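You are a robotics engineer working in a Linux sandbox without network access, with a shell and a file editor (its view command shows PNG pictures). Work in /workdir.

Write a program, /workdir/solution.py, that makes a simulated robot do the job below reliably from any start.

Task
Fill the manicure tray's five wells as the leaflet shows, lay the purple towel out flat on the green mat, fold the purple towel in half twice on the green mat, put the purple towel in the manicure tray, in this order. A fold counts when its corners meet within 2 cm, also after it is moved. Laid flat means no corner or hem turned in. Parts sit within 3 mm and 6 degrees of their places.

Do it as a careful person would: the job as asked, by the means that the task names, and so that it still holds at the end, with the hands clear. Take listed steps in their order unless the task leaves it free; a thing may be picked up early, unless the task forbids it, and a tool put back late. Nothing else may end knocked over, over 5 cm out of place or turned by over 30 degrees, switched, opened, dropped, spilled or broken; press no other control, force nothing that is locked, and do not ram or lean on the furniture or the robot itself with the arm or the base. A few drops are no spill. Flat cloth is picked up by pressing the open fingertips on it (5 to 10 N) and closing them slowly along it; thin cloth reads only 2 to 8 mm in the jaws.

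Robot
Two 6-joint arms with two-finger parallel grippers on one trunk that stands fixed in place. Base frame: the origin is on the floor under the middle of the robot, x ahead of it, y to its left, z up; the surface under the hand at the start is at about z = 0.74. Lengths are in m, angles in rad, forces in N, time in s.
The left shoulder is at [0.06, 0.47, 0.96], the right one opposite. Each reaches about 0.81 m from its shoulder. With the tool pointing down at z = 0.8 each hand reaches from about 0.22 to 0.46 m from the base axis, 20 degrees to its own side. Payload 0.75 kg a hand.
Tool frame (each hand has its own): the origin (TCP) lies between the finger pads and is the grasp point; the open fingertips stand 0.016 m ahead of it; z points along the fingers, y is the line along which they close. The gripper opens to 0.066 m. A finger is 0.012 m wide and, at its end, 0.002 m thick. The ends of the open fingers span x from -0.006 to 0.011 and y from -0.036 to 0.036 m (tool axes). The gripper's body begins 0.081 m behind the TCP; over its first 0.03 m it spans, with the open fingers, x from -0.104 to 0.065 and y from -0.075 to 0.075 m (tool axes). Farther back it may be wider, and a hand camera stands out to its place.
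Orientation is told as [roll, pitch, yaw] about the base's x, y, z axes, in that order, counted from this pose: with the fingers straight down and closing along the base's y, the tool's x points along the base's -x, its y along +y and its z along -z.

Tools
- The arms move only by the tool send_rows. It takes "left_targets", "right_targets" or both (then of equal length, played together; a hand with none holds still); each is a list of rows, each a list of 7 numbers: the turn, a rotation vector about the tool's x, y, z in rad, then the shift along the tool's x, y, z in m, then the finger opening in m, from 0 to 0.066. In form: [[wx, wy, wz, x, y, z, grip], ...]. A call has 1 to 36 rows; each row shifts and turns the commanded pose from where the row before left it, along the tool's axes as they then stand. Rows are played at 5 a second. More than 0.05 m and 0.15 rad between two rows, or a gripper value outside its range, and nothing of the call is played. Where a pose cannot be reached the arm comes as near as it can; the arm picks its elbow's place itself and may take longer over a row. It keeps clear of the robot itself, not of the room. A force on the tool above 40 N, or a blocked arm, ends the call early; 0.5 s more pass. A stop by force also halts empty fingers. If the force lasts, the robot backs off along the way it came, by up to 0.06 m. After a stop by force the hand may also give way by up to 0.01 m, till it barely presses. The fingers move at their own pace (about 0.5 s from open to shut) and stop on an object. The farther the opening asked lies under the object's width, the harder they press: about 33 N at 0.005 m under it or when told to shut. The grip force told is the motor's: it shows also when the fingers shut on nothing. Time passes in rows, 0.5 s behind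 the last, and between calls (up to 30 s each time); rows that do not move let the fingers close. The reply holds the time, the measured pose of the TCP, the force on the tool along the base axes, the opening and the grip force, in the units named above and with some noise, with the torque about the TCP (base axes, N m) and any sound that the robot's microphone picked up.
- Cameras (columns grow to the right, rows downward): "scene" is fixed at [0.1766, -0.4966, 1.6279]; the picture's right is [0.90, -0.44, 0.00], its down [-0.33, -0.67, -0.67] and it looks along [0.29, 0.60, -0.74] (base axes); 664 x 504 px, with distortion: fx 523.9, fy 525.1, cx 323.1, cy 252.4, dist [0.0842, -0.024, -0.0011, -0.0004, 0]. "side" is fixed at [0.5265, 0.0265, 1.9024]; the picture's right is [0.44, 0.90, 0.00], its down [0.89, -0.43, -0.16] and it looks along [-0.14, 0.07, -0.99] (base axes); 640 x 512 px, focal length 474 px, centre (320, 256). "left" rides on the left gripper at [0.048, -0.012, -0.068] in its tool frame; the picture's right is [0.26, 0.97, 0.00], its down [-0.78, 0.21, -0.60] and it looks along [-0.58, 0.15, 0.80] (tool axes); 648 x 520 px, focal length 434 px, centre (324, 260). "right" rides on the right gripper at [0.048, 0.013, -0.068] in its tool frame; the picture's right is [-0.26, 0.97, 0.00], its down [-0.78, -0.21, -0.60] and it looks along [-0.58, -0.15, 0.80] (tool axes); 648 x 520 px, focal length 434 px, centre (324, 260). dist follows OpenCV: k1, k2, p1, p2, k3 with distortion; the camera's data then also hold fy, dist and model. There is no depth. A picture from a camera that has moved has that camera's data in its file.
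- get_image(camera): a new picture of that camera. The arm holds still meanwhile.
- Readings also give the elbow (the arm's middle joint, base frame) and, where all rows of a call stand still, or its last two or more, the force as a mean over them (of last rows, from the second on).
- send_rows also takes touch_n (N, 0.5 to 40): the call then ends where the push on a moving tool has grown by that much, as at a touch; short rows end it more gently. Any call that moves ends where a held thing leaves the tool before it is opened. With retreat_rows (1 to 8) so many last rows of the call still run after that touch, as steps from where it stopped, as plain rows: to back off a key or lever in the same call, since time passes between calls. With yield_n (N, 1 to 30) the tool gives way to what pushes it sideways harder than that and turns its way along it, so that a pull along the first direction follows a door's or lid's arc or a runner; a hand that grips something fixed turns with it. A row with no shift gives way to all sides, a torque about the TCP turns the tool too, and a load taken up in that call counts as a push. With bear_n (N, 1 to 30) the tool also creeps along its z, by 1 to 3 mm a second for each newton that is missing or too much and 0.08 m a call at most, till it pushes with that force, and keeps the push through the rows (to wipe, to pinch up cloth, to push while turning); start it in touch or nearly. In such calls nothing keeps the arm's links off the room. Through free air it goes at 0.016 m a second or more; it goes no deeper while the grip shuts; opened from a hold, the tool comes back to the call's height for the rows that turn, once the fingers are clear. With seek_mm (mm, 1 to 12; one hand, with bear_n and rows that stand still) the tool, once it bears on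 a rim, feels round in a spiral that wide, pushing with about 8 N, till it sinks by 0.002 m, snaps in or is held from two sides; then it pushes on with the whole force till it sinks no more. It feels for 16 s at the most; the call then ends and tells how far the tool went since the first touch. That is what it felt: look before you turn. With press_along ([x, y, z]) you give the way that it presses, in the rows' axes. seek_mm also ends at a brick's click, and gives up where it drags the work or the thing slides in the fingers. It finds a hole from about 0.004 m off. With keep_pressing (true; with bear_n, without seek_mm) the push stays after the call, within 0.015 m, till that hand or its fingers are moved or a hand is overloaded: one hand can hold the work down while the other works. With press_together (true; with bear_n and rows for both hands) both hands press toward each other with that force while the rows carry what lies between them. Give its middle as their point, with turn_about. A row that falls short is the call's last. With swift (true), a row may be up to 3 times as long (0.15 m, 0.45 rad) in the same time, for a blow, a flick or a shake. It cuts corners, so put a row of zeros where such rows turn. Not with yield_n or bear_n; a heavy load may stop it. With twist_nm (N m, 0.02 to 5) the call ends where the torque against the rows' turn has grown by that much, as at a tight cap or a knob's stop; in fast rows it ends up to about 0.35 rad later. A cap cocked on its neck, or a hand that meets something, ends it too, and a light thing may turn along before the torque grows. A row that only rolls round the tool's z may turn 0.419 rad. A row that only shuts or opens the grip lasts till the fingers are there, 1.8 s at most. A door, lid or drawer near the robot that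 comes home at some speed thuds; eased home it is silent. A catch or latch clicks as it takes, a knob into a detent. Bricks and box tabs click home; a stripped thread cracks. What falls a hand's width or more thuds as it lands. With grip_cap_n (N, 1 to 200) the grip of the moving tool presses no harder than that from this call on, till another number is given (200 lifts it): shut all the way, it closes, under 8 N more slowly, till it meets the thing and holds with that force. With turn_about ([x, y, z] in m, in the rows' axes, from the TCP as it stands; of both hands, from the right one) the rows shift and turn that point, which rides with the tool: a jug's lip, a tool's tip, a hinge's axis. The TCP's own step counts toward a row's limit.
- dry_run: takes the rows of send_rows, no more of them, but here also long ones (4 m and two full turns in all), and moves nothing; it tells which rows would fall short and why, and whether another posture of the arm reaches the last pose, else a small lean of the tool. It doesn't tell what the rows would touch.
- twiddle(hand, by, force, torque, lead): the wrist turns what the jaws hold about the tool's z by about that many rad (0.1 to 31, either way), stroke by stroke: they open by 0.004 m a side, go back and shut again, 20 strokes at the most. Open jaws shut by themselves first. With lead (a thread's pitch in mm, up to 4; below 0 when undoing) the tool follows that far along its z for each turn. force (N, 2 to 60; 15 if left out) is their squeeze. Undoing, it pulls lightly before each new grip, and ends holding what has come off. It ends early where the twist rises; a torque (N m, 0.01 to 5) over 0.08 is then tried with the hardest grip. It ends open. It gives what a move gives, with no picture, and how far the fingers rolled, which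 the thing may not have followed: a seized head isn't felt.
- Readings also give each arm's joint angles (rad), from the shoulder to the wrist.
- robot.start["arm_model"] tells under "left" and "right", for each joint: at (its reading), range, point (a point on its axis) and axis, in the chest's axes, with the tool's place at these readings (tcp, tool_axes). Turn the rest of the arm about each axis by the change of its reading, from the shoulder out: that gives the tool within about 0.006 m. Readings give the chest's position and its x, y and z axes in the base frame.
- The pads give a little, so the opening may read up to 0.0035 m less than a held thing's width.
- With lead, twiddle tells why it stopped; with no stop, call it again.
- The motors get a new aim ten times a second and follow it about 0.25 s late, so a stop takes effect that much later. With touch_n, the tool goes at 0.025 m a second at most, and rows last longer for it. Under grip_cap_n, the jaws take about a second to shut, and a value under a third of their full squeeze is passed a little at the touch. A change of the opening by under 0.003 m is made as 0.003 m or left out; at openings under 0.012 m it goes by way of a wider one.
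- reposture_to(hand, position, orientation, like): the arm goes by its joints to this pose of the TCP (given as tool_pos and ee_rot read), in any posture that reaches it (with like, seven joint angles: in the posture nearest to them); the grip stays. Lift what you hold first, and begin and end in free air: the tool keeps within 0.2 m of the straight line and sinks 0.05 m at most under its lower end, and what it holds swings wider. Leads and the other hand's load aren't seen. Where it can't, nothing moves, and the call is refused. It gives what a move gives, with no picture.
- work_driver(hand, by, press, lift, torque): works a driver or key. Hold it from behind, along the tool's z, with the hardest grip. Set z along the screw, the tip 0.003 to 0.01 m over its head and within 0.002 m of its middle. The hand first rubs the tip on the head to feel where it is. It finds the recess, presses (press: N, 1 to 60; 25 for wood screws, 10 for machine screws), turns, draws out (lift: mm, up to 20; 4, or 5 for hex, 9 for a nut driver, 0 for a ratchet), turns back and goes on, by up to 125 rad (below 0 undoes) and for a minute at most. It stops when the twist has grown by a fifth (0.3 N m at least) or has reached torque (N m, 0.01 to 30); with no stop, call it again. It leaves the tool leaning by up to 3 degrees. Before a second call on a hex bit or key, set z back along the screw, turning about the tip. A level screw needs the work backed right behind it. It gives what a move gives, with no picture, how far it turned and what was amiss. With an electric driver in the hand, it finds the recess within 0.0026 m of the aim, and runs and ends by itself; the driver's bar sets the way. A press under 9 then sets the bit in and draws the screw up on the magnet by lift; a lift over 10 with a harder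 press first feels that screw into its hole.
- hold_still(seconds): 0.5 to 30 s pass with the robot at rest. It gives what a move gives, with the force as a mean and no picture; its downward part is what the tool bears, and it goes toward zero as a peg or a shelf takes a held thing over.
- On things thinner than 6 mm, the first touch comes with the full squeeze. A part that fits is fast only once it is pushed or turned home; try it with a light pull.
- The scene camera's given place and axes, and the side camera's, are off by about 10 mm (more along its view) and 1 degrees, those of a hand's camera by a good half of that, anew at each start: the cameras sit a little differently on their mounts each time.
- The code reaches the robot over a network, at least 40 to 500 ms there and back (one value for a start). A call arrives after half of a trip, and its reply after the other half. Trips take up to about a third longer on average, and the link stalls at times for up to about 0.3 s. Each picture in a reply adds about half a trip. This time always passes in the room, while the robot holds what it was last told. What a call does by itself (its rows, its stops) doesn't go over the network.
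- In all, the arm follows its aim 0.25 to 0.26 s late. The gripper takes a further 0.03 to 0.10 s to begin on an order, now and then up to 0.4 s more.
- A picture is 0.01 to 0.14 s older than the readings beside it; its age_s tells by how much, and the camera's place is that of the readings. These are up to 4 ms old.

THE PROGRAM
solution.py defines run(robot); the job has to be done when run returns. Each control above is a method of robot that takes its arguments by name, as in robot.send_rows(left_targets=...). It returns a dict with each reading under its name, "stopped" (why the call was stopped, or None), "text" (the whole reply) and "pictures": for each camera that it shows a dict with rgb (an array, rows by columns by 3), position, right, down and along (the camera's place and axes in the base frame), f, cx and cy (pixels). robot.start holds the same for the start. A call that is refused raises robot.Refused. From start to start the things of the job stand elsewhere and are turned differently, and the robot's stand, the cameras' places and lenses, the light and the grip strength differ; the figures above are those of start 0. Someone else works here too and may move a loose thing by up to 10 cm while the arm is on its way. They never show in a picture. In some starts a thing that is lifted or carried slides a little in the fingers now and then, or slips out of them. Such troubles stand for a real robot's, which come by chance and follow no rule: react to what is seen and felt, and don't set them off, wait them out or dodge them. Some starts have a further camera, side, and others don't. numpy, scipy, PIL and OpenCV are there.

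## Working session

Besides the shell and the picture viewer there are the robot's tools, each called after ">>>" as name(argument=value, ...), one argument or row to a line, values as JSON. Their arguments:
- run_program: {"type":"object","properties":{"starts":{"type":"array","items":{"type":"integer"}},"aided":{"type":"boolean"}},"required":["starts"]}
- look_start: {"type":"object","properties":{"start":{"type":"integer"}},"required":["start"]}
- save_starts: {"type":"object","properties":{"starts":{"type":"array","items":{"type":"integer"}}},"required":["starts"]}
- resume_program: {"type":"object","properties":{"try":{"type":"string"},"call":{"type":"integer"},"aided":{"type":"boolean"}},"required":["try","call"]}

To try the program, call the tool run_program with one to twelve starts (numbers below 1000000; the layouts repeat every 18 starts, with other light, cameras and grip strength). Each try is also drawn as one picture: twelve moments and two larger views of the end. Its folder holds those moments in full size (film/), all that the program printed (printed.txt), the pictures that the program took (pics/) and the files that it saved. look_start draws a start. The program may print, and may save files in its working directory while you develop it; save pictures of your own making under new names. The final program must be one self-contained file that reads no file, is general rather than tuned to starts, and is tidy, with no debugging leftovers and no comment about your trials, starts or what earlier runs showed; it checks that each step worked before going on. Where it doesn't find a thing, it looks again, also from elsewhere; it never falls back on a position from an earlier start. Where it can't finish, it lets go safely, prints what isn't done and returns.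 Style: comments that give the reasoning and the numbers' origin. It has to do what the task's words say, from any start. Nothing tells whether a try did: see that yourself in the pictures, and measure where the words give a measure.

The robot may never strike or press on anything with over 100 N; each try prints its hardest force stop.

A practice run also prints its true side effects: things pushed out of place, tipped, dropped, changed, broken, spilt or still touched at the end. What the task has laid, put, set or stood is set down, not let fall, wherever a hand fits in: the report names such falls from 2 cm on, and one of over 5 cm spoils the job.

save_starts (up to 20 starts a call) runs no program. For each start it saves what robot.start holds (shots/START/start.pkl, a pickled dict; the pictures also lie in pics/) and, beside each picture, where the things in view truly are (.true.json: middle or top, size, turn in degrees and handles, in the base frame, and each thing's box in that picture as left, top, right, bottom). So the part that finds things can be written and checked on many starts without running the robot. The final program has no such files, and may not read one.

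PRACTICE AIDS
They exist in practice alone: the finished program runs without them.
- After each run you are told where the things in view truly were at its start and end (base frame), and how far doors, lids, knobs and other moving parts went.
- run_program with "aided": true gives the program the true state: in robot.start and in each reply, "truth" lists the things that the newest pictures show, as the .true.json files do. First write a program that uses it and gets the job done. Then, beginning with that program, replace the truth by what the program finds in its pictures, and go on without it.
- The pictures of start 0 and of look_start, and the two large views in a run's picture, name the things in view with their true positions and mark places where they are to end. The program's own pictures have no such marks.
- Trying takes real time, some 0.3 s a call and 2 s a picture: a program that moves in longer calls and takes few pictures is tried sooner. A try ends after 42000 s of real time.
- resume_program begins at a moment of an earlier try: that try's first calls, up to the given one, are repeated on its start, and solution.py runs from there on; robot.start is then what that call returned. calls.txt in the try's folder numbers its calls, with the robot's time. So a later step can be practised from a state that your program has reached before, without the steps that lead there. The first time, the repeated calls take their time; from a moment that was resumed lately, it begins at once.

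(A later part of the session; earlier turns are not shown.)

```bash
cd /workdir && cat src/h_cloth.py && cat src/j_job.py
```

```text
# ======================================================================================
# Seeing and holding cloth
# ======================================================================================

TOWEL = np.array([0.293, 0.396])             # width and length, measured on the flat towel
LAYER = 0.006                                # the height that each loose layer of it takes up
NIP = np.array([FINGER_MIDDLE, 0.0, TIP])    # where cloth leaves the jaws, in the tool's frame
BITE = 0.03                                  # how far inside a hem the inner fingertip comes down
HELD = 0.012                                 # most of that slides out again; this much stays in the jaws
NO_CLOTH = 0.0012                            # one layer reads 2.4 mm or more, empty jaws under 0.5 mm
RIDGE = 0.036                                # the breadth of cloth that is gathered into a ridge

# A way to take hold: what speaks against it, the line along which the jaws close, their opening,
# and the tool's poses with open and with shut jaws.
Pinch = collections.namedtuple("Pinch", "cost across opening wide shut")
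NO_PINCH = Pinch(np.inf, *[None] * 4)


def crossing(point, way, other_point, other_way):
    return point + way * ((other_point - point) @ left_of(other_way)) / (way @ left_of(other_way))


def give(side, tool):
    """How much too deep a command must be to press with about 10 N. The farther an arm reaches, the softer it is."""
    return np.interp(norm((tool.p - SHOULDER[side])[:2]), [0.3, 0.7], [0.002, 0.013])


def colour_steps(view, start, end, z, offsets):
    """How sharply the colour changes across each of some parallel lines (NaN where a line is not seen).

    The lines lie 1 mm apart, at `offsets` to the left of start-end. The weave averages out along them.
    """
    lines = np.linspace(start, end, 16)[:, None] + offsets[:, None] * left_of(unit(end - start))
    pixels = view.project(at_height(lines, z))
    profile = np.log(sample(view.rgb, pixels) + 0.02).mean(axis=0)
    steps = np.abs(ndimage.correlate1d(profile, [-0.5, -0.5, 0, 0.5, 0.5], axis=0, mode="nearest")).max(axis=1)
    return np.where(view.shows(pixels).all(axis=0), steps, np.nan)


def wedge_scores(view, patch):
    """For each cell of a level patch, how plainly two hems start there that run about along its rows and columns."""
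    pixels = view.project(patch)
    image = np.log(sample(view.rgb, pixels) + 0.02).astype(np.float32)
    size, starts = image.shape[:2], []
    for angle in np.r_[-30:31:6, 60:121:6]:
        turned = cv2.getRotationMatrix2D((size[0] / 2, size[1] / 2), float(angle), 1)
        rows = cv2.blur(cv2.warpAffine(image, turned, size, borderMode=cv2.BORDER_REPLICATE), (7, 1))
        steps = np.abs(ndimage.gaussian_filter1d(rows, 1.0, axis=0, order=1)).max(axis=2)
        # Only the crests of narrow steps count, since the shading on a curved layer is broad. The weave gives 0.003.
        edges = np.maximum(ndimage.white_tophat(steps, size=(9, 1)) - 0.003, 0)
        edges = ndimage.maximum_filter1d(edges * (steps > 0.99 * ndimage.maximum_filter1d(steps, 3, axis=0)), 3, axis=0)
        edges /= edges + 0.008   # so a faint hem on cloth counts nearly as much as a plain one on the mat
        ahead, behind = (np.min([np.roll(edges, -cell, axis=1) for cell in cells], axis=0)
                         for cells in ((2, 7, 12, 17), (-6, -10)))
        starts.append(cv2.warpAffine(ahead - behind, turned, size, flags=cv2.WARP_INVERSE_MAP | cv2.INTER_LINEAR))
    cloth = ndimage.gaussian_filter(sample(view.paint("purple").view(np.uint8), pixels), 1.0) > 0.5
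    cloth, shown = ndimage.binary_fill_holes(cloth), view.shows(pixels)
    wedges = np.reshape(starts, (2, -1, *size)).max(axis=1).min(axis=0).clip(0) * (grown(cloth, 4) & shrunk(shown, 4))
    # A corner that barely peeps out has no hems to speak of, but it leaves less than half of a small disc purple.
    share = cv2.filter2D(cloth.astype(np.float32), -1, disc(6) / disc(6).sum())
    tips = 7 * (0.48 - share) * (cloth & shrunk(shown, 8) & (share > 0.15))
    return np.maximum(wedges, ndimage.maximum_filter(tips, 3))


def find_corners(views, frame):
    """The corners of stacked layers, in a frame that stands near them with its x and y axes about along their hems."""
    grid = Grid((-0.04, -0.04), (0.07, 0.07), 0.0005)
    heights = np.arange(MAT_Z + 0.001 - frame.p[2], 0.022, 0.0015)
    places = np.vstack([at_height(grid.xy[4:-30:2, 4:-30:2].reshape(-1, 2), z) for z in heights])
    eyes, scores = [frame.inner(view.pose.p) for view in views], []
    for view, eye in zip(views, eyes):
        wedges = ndimage.gaussian_filter(wedge_scores(view, frame.outer(at_height(grid.xy, 0.0))), 1.0)
        scores.append(sample(wedges, grid.cells(eye + (places - eye) * eye[2] / (eye[2] - places[:, 2:]))))
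    scores, found = np.array(scores), []
    while True:
        joint = [0.4, 0.6] @ np.sort(scores, axis=0)[:2]   # a corner must show in all views, or plainly in all but one
        if joint.max() < 0.24:                             # wrinkles, and hems that only seem to cross, stay below this
            break
        found.append(places[joint.argmax()])
        offsets = places - found[-1]
        scores[:, norm(offsets * [1, 1, 0.8]) < 0.005] = 0
        for ray, score in zip(found[-1] - eyes, scores):
            aside = (offsets - ray * offsets[:, 2:] / ray[2])[:, :2]
            # What lies on the same ray is accounted for now, and what lies under this layer cannot be seen.
            score[(norm(aside) < 0.003) | ((aside.min(axis=1) > -0.001) & (offsets[:, 2] < -LAYER))] = 0
    return np.reshape(found, (-1, 3))


def bottom_corner(views, frame, ground):
    """The corner of the lowest layer in that frame: the tip of the patch of ground that no view shows bare."""
    spots = Grid((-0.02, -0.02), (0.06, 0.06), 0.0005).xy
    floor = ground(frame.outer([0.04, 0.04, 0.0]))[2]
    points, votes = at_height(frame.outer(at_height(spots, 0.0)), floor + 0.0015), []
    for view in views:
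        pixels, rays = view.project(points), view.pose.p - points
        # A ray that has left the compartment by the time it is as high as the brim is cut off by it.
        seen = view.shows(pixels) & (np.abs(ground(points + rays * 0.016 / rays[..., 2:])[..., 2] - floor) < 0.003)
        # Even in the shade and in the ground's glow the cloth has more blue than green; mat and wood have less.
        votes.append(seen * np.sign(sample(view.rgb, pixels) @ [0.0, -1.05, 1.0]))
    patches = blobs(grown(shrunk((np.min(votes, axis=0) >= 0) & (np.max(votes, axis=0) > 0), 2), 2), 1000)
    if not patches:
        raise Setback("its bottom corner is not to be seen")
    covered = spots[patches[0]]
    return covered[np.argsort(covered.sum(axis=1))[:10]].mean(axis=0) - 0.001   # blur rounds the tip off by that much


class Footprint:
    """The ground that the towel covers: the places that look purple in every view that shows them."""

    def __init__(self, views, z=MAT_Z + LAYER / 2):
        self.views, self.z, self.grid = views, z, Grid(*WORK_AREA, 0.002)
        masks = [ndimage.binary_fill_holes(view.paint("purple")) for view in views]
        purple = painted_share(views, masks, at_height(self.grid.xy, z), 1) > 0.8
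        patches = blobs(grown(shrunk(grown(purple, 3), 4), 1), 1000)   # closes slits and drops slivers
        if not patches:
            raise Setback("the towel is not to be seen there")
        self.mask = ndimage.binary_fill_holes(patches[0])
        self.area = self.mask.sum() * self.grid.cell ** 2
        self.middle = self.grid.xy[self.mask].mean(axis=0)
        self.outline = self.grid.points(outlines(self.mask, 1.0)[0][0])

    def rim(self):
        """Spots all round, a little outside the outline."""
        return self.grid.points(outlines(grown(self.mask, 5))[0][0][::12])

    def corners(self, reach=14):
        """The outline's pointed places as (point, direction into the cloth, angle), sharpest first."""
        ring = self.outline
        before, after = (unit(np.roll(ring, shift, axis=0) - ring) for shift in (reach, -reach))
        inward = unit(before + after)
        convex = self.covers(ring + 0.008 * inward)
        angles = np.where(convex, np.arccos(np.clip((before * after).sum(axis=1), -1, 1)), np.pi)
        peaks = np.flatnonzero((angles == ndimage.minimum_filter1d(angles, reach + 1, mode="wrap")) & (angles < 2.7))
        return [(ring[i], inward[i], angles[i]) for i in sorted(peaks, key=angles.__getitem__)]

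    def corner_near(self, corner, *ways):
        """Where two sides of the outline meet that run from about `corner` in about these directions."""
        for _ in range(3):
            sides = []
            for way in ways:
                along, aside = (self.outline - corner) @ way, (self.outline - corner) @ left_of(way)
                # The tip itself is left out, since it may be rounded or stand up.
                near = (along > 0.018) & (along < 0.07) & (np.abs(aside) < np.minimum(0.8 * along, 0.04))
                slope, start = np.polyfit(along[near], aside[near], 1) if near.sum() > 10 else (0.0, 0.0)
                sides += [corner + start * left_of(way), way + np.clip(slope, -0.4, 0.4) * left_of(way)]
            corner = crossing(*sides)
        return corner

    def quad(self):
        """The corners of a four-sided outline, anticlockwise from the near right one."""
        box = cv2.boxPoints(cv2.minAreaRect(self.outline.astype(np.float32))).astype(float)
        box = box[np.argsort([heading(corner - box.mean(axis=0)) for corner in box])]
        return np.array([self.corner_near(box[i], unit(box[i - 1] - box[i]), unit(box[i - 3] - box[i])) for i in range(4)])

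    def oblong(self, size, play):
        """The corners, once the outline is found to be a rectangle of this size with no more than `play` sticking out."""
        corners = self.quad()
        excess = np.sort(norm(corners - np.roll(corners, -1, axis=0))) - np.repeat(size, 2)
        # The bend of a fold may take up nearly 3 cm of a side.
        if excess.min() < -0.028 or max(excess.max(), np.abs(hull_gap(self.outline, corners)).max()) > play:
            raise Setback("it does not lie neatly folded")
        return corners

    def covers(self, points):
        return sample(self.mask.view(np.uint8), self.grid.cells(points)) > 0.5

    def hem_share(self, start, end):
        """Along how much (0 to 1) of the line between two points an edge is to be seen."""
        stops, offsets = np.linspace(start, end, 15)[1:-1], np.arange(-0.02, 0.02, 0.001)
        steps = np.array([[colour_steps(view, a, b, self.z + LAYER, offsets).max() for view in self.views]
                          for a, b in zip(stops, stops[1:])])
        # Plain cloth gives steps of 0.03, a hem 0.3 and more; a shadow's edge is in few of the views.
        return np.mean(2 * (steps > 0.1).sum(axis=1) > np.isfinite(steps).sum(axis=1))


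class Hands:
    """Pinching, carrying and letting go of cloth. Places are those of the nip between the fingertips."""

    def __init__(self, bench):
        self.bench, self.rig = bench, bench.rig
        self.holding = {}   # side -> the hand's yaw less the heading of the finger that came down on the cloth
        self.blanks = {side: self.rig.look(side) for side in SHOULDER}
        for view in self.blanks.values():   # these only tell what a camera would see past the open fingers
            view.hidden[:] = False
            self.rig.hide_fingers(view, OPEN)

    def nip(self, side):
        return self.rig.aim[side].outer(NIP)

    def lean(self, side):
        """The level vector towards which, and by whose length, the fingers are swung from straight down."""
        fingers = self.rig.aim[side].R[:, 2]
        return unit(fingers[:2]) * np.arccos(np.clip(-fingers[2], -1, 1))

    def yaw(self, side):
        """Where the hand's camera would face if the fingers were swung straight down."""
        swing = tool_axes(0.0, norm(self.lean(side)), heading(self.lean(side))) @ DOWN_POSE
        return heading(-swing.T @ self.rig.aim[side].R[:, 0])

    def pose_at(self, side, point, yaw, lean=(0.0, 0.0)):
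        """The hand with its nip at a point, leaning as nearly as wanted as the arm's reach lets it."""
        way = outward(side, point)[:2]
        most = min(1.5, 0.78 + 4 * max(0.0, point[2] - MAT_Z - 0.01))   # more, and the hand's body would touch down
        for share in (1.0, 0.8, 0.6, 0.4, 0.2, 0.0):
            for extra in np.arange(0, 1.6, 0.04):
                swing = np.multiply(lean, share * np.clip(1.3 - extra, 0, 1)) + extra * way
                R = tool_axes(yaw, min(norm(swing), most), heading(swing))
                tool = Pose(point - R @ NIP, R)
                q = joints_for(side, tool)
                # The last joint turns against the yaw. If it seems to turn with it, it would have to pass its stop.
                if abs(MIRROR[side] * q[5] + wrap(yaw - heading(way))) < np.pi and self.bench.allows(side, tool, 0.01):
                    # A lean that is merely wished for must not straighten the wrist or come near anything.
                    if not share or (q[4] * np.cos(q[3]) > 0.3 and self.bench.gap(arm_points(side, tool), ground=False) > 0.015):
                        return tool
                    break
        raise Setback("the towel would have to go beyond the arm's reach")

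    # ---- taking hold ----

    @staticmethod
    def astride(toe, across, R, opening, roll):
        """The tool with its outer fingertip at `toe`, rolled so that the inner one is the higher."""
        R = turn(-roll * at_height(left_of(across), 0.0)) @ R
        return Pose(toe + R[:, 1] * np.sign(R[:2, 1] @ across) * opening / 2 - R @ NIP, R)

    def pinch_plan(self, side, edge, inward, layers=1, slack=0.5, ending=None):
        """The best way to pinch an edge of the cloth.

        The jaws close along `inward`, or up to `slack` radians off it. The inner fingertip pins the
        cloth and stays put; the outer one slides along the ground and turns the hem up. `ending` is
        the heading that the inner finger is to get later, for which the wrist must have room.
        """
        def fits(tool, width):
            return self.bench.allows(side, tool, 0.008) and self.bench.room(side, tool, width, ["tray"], touching=True) > 0.004

        bite, margin = BITE + 0.01 * min(layers - 1, 2), 0.006 + 0.002 * layers
        opening = bite + margin
        roll = 0.004 * (layers - 1) / opening   # pressed layers are 4 mm thick
        best = NO_PINCH
        for off in sorted(np.linspace(-slack, slack, 1 + 2 * int(np.ceil(slack / 0.13))), key=abs):
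            across = towards(heading(inward) + off)
            pin = edge + inward * bite
            level = self.bench.ground([pin, pin - across * opening])[:, 2].max()
            bearing = heading(outward(side, pin)) - (0 if ending is None else wrap(ending - heading(inward)) / 2)
            yaw = bearing + wrap(heading(across) + np.pi / 2 - bearing, np.pi)
            for lean in np.arange(0, 0.8, 0.06) * np.sign(towards(yaw) @ outward(side, pin)[:2]):
                cost = abs(off) + 0.6 * lean ** 2
                if cost >= best.cost:
                    break
                R = tool_axes(yaw, lean, yaw)
                wide = self.astride(at_height(pin - across * opening, level), across, R, opening, roll)
                shut = self.astride(at_height(pin, level + min(0.6 * roll * opening, 0.003)), across, R, 0.0, 1.5 * roll)
                if fits(wide, opening) and fits(shut, 0.0):
                    best = Pinch(cost, across, opening, wide, shut)
        return best

    def ridge_plan(self, side, point, across):
        """A plan like that for gathering a ridge at a point, with both fingertips on the cloth."""
        bearing = heading(outward(side, point))
        yaw = bearing + wrap(heading(across) + np.pi / 2 - bearing, np.pi)
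        for lean in np.arange(0.3, 0.8, 0.06):
            R = tool_axes(yaw, lean, yaw)
            tool = Pose(self.bench.ground(point) - R @ NIP, R)
            if self.bench.allows(side, tool, 0.008):
                return Pinch(0.6 * lean ** 2, across, RIDGE, tool, tool)
        return NO_PINCH

    def pinch(self, plans):
        """Carry out a pinch plan with each named hand, and lift the cloth a little."""
        rig = self.rig
        if any(plan is NO_PINCH for plan in plans.values()):
            raise Setback("that part of the towel is out of reach")
        _, across, openings, wide, shut = (dict(zip(plans, part)) for part in zip(*plans.values()))
        idle = {side: self.bench.hub(side) for side in SHOULDER.keys() - plans.keys() - self.holding.keys()}
        if idle:
            self.bench.travel(idle)
        self.bench.travel({side: tool.shifted(UP * 0.09) for side, tool in wide.items()}, TABLE_Z + 0.16, grips=openings)
        rig.creep({side: tool.shifted(UP * 0.03) for side, tool in wide.items()}, [0.5, 1.0])
        heights = self.press_down(wide, 0.03)
        self.spy("down", plans)
        rig.follow({side: [shut[side].shifted(UP * heights[side])] for side in plans}, 0.002,
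                   grips={side: 0.0 for side in plans}, rest=3, grip_cap_n=200)
        self.holding.update({side: wrap(self.yaw(side) - heading(across[side])) for side in plans})
        self.spy("shut", plans)
        for side in plans:
            rig.trim[side][:] = 0
        rig.follow({side: [shut[side].shifted(UP * 0.045)] for side in plans}, 0.012)
        self.spy("up", plans)
        self.check_hold()

    def press_down(self, tools, height):
        """Lower the hands step by step from a height above these poses until they press. Returns the last heights."""
        gives = {side: give(side, tool) for side, tool in tools.items()}
        heights, going = dict.fromkeys(tools, height), list(tools)
        while going:
            heights.update({side: max(heights[side] - 1.4 * gives[side], -gives[side]) for side in going})
            self.rig.follow({side: [tools[side].shifted(UP * heights[side])] for side in going}, 0.008)
            # Cloth that is thicker than was thought ends it early.
            going = [side for side in going if heights[side] > -gives[side] and self.rig.miss(side)[5] > -1.8 * gives[side]]
        return heights

    def check_hold(self):
        if any(self.rig.width(side) < NO_CLOTH for side in self.holding):
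            raise Setback("the towel is not in the fingers")

    def spy(self, tag, sides):
        pass

    # ---- carrying ----

    def carry(self, paths, faces=None, leans=None, step=0.025, rest=0):
        """Take the nips through their lists of points.

        On the way each hand swings evenly to its lean, and turns until the finger that came
        down on the cloth is on the side that `faces` gives as a heading.
        """
        poses = {}
        for side, path in paths.items():
            line = np.vstack([self.nip(side), path])
            shares = np.linspace(0, 1, 1 + len(path) * max(1, 8 // len(path)))[1:]
            points = np.array([np.interp(shares, np.linspace(0, 1, len(line)), axis) for axis in line.T]).T
            # Counted from the arm's own direction, the yaw never passes through the wrist's stop.
            first = last = wrap(self.yaw(side) - heading(outward(side, line[0])))
            if faces:
                last += wrap(faces[side] + self.holding[side] - heading(outward(side, line[-1])) - first)
            last = np.clip(last, -2.7, 2.7)
            lean, new_lean = self.lean(side), leans[side] if leans else 0.0
            poses[side] = [self.pose_at(side, point, heading(outward(side, point)) + first + share * (last - first),
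                                        lean + share * (new_lean - lean)) for point, share in zip(points, shares)]
        self.rig.follow(poses, step, rest=rest)
        self.check_hold()

    def slide(self, side, start, end, height):
        """Press the open fingertips on a pile of cloth, which is then this high, and draw it along the mat."""
        rig = self.rig
        tools = [self.pose_at(side, at_height(point, MAT_Z + height), heading(start - end))
                 for point in np.linspace(start, end, 9)]
        self.bench.travel({side: tools[0].shifted(UP * 0.09), OTHER[side]: self.bench.hub(OTHER[side])}, TABLE_Z + 0.16)
        rig.creep({side: tools[0].shifted(UP * 0.03)}, [0.5, 1.0])
        self.press_down({side: tools[0]}, 0.03)
        rig.follow({side: [tool.shifted(-UP * give(side, tool)) for tool in tools[1:]]}, 0.015)
        rig.trim[side][:] = 0
        rig.move(side, tools[-1].shifted(UP * 0.09))

    def settle(self, points):
        """Bring the nips the last few centimetres to their points, as exactly as may be."""
        for side in points:
            self.rig.retrim(side)
        self.rig.creep({side: self.pose_at(side, point, self.yaw(side), self.lean(side)) for side, point in points.items()},
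                       [0.6, 1.0], 0.01)
        self.spy("laid", points)

    def let_go(self, backs):
        """Open the named hands and draw each away along its level direction, then up."""
        rig = self.rig
        rig.set_jaws({side: [min(OPEN, max(0.0, rig.width(side)) + 0.018)] for side in backs})
        for side in backs:
            self.holding.pop(side, None)
            rig.trim[side][5] = max(rig.trim[side][5], 0.0) + 0.008   # friction now works the other way
        self.spy("open", backs)
        rig.follow({side: [rig.aim[side].shifted(at_height(0.025 * back, z)) for z in (0.025, 0.09)]
                    for side, back in backs.items()}, 0.015)
        rig.set_jaws({side: [OPEN] for side in backs})

    # ---- looking ----

    def glance(self, spots, views, distance):
        """One more registered view by each free hand, from where it best shows the spots least seen so far."""
        bench, spots = self.bench, at_height(spots, MAT_Z)
        need = 0.2 ** sum((view.shows(view.project(spots)) for view in views), np.zeros(len(spots)))
        free = [side for side in SHOULDER if side not in self.holding]
        free.sort(key=lambda side: norm(spots.mean(axis=0) - SHOULDER[side]))
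        goals, lookers = {}, []
        for side in free:
            other = goals.get(OTHER[side], None if OTHER[side] in free else self.rig.aim[OTHER[side]])
            posts = (tool for tool in self._posts(side, spots, need / need.sum(), distance, views)
                     if other is None or bench.apart(side, tool, other) > 0.07)
            goals[side] = next(posts, None)
            lookers += [side] * bool(goals[side])
            goals[side] = goals[side] or bench.hub(side)
        bench.travel(goals, rest=1)
        fresh = [self.rig.look(side) for side in lookers]
        if fresh:
            bench.register(fresh)
        return fresh

    def close_posts(self, side, point, inward):
        """Three poses, well apart, from which a hand sees a corner of the cloth from near by and from outside."""
        bench, posts = self.bench, []
        for offset, lean in itertools.product(np.arange(-2.4, 2.5, 0.4), (-0.25, 0.0, 0.3)):
            tools = (bench.viewpoint(side, point, heading(inward) + offset, distance, lean) for distance in (0.17, 0.2, 0.24, 0.3))
            for tool in itertools.islice(filter(None, tools), 1):
                ray = (tool @ self.rig.cal.mount[side]).p - point
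                if bench.gap(np.linspace(point, point + ray, 20), ["tray"], ground=False) > 0.01:
                    posts.append((tool, unit(ray), 5 * norm(ray) + abs(unit(ray)[:2] @ inward + 0.45) - unit(ray)[2]))
        if len(posts) < 3:
            raise Setback("its corners cannot be looked at")
        best = min(itertools.combinations(posts, 3), key=lambda three: np.mean([cost for _, _, cost in three])
                   - min(0.45, *(norm(a[1] - b[1]) for a, b in itertools.combinations(three, 2))))
        return [(side, tool) for tool, _, _ in best]

    def low_posts(self, point, inward):
        """Hands and poses that look in under the layers at a corner: about along each hem, and in between."""
        def posts(bearing):
            # At a slope of 0.42 rad the view just clears the tray's brim. The window is the angle from the fingers.
            for slope, side, off, window, distance in itertools.product(
                    (0.42, 0.52, 0.62), SHOULDER, (0.0, -0.2, 0.2, -0.35, 0.35), (0.4, 0.6), (0.16, 0.2)):
                R = tool_axes(bearing + off, np.pi / 2 - slope - window, bearing + off)
                ray = distance * unit([-np.tan(window), -0.1 * MIRROR[side], 1.0])
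                tool = Pose(point - R @ (ray + self.rig.cal.mount[side].p), R)
                if self.bench.allows(side, tool, 0.02) and self.bench.room(side, tool) > 0.018:
                    yield side, tool

        return [post for off in (-1.0, 0.0, 1.0) for post in itertools.islice(posts(heading(inward) + off), 1)]

    def _posts(self, side, spots, weights, distance, views):
        """Poses to look from, best first: steep, near, clear of the fingers, and soon got to."""
        blank, middle, posts = self.blanks[side], (spots.mean(axis=0) + weights @ spots) / 2, []
        for yaw in heading(outward(side, middle)) + np.arange(-2.5, 2.6, 0.5):
            for lean, more in ((-0.2, 0.0), (0.15, 0.08), (0.45, 0.0), (0.5, 0.15)):
                tool = self.bench.viewpoint(side, middle, yaw, distance + more, lean)
                if tool is None or tool.p[1] * MIRROR[side] > -0.02:   # each hand keeps to its own side
                    continue
                camera = tool @ self.rig.cal.mount[side]
                if all(norm(camera.p - view.pose.p) > 0.25 * distance for view in views):
                    pixels, rays = blank.project(spots, camera), camera.p - spots
                    clear = np.all([blank.shows(pixels + [margin, 10], 20) for margin in (-15, 15)], axis=0)
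                    worth = weights @ (clear * unit(rays)[:, 2] * np.sqrt(distance / norm(rays)))
                    posts.append((worth - 0.04 * norm(self.rig.aim[side].twist_to(tool)[:3]), tool))
        return [tool for _, tool in sorted(posts, key=lambda post: -post[0])]


# ======================================================================================
# The job
# ======================================================================================

def run(robot):
    troubles = (Setback, Failure, robot.Refused)
    bench = Bench(Rig(robot))
    worker = filling = Filling(bench)
    undone = "filling the wells, and laying out, folding and putting away the towel"
    try:
        filling.run()
        undone = "laying out, folding and putting away the towel"
        worker = Towel(bench)
        worker.run()
        worker, undone = filling, "keeping the parts in their wells"
        filling.check()   # the towel passed close by them
        print("Done: the wells are filled, and the towel lies folded in the tray.")
    except troubles as trouble:
        print(f"Not done: {undone} ({trouble}).")
        with contextlib.suppress(*troubles):
            worker.put_down()
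    with contextlib.suppress(*troubles):
        bench.travel({side: bench.hub(side) for side in SHOULDER})
```

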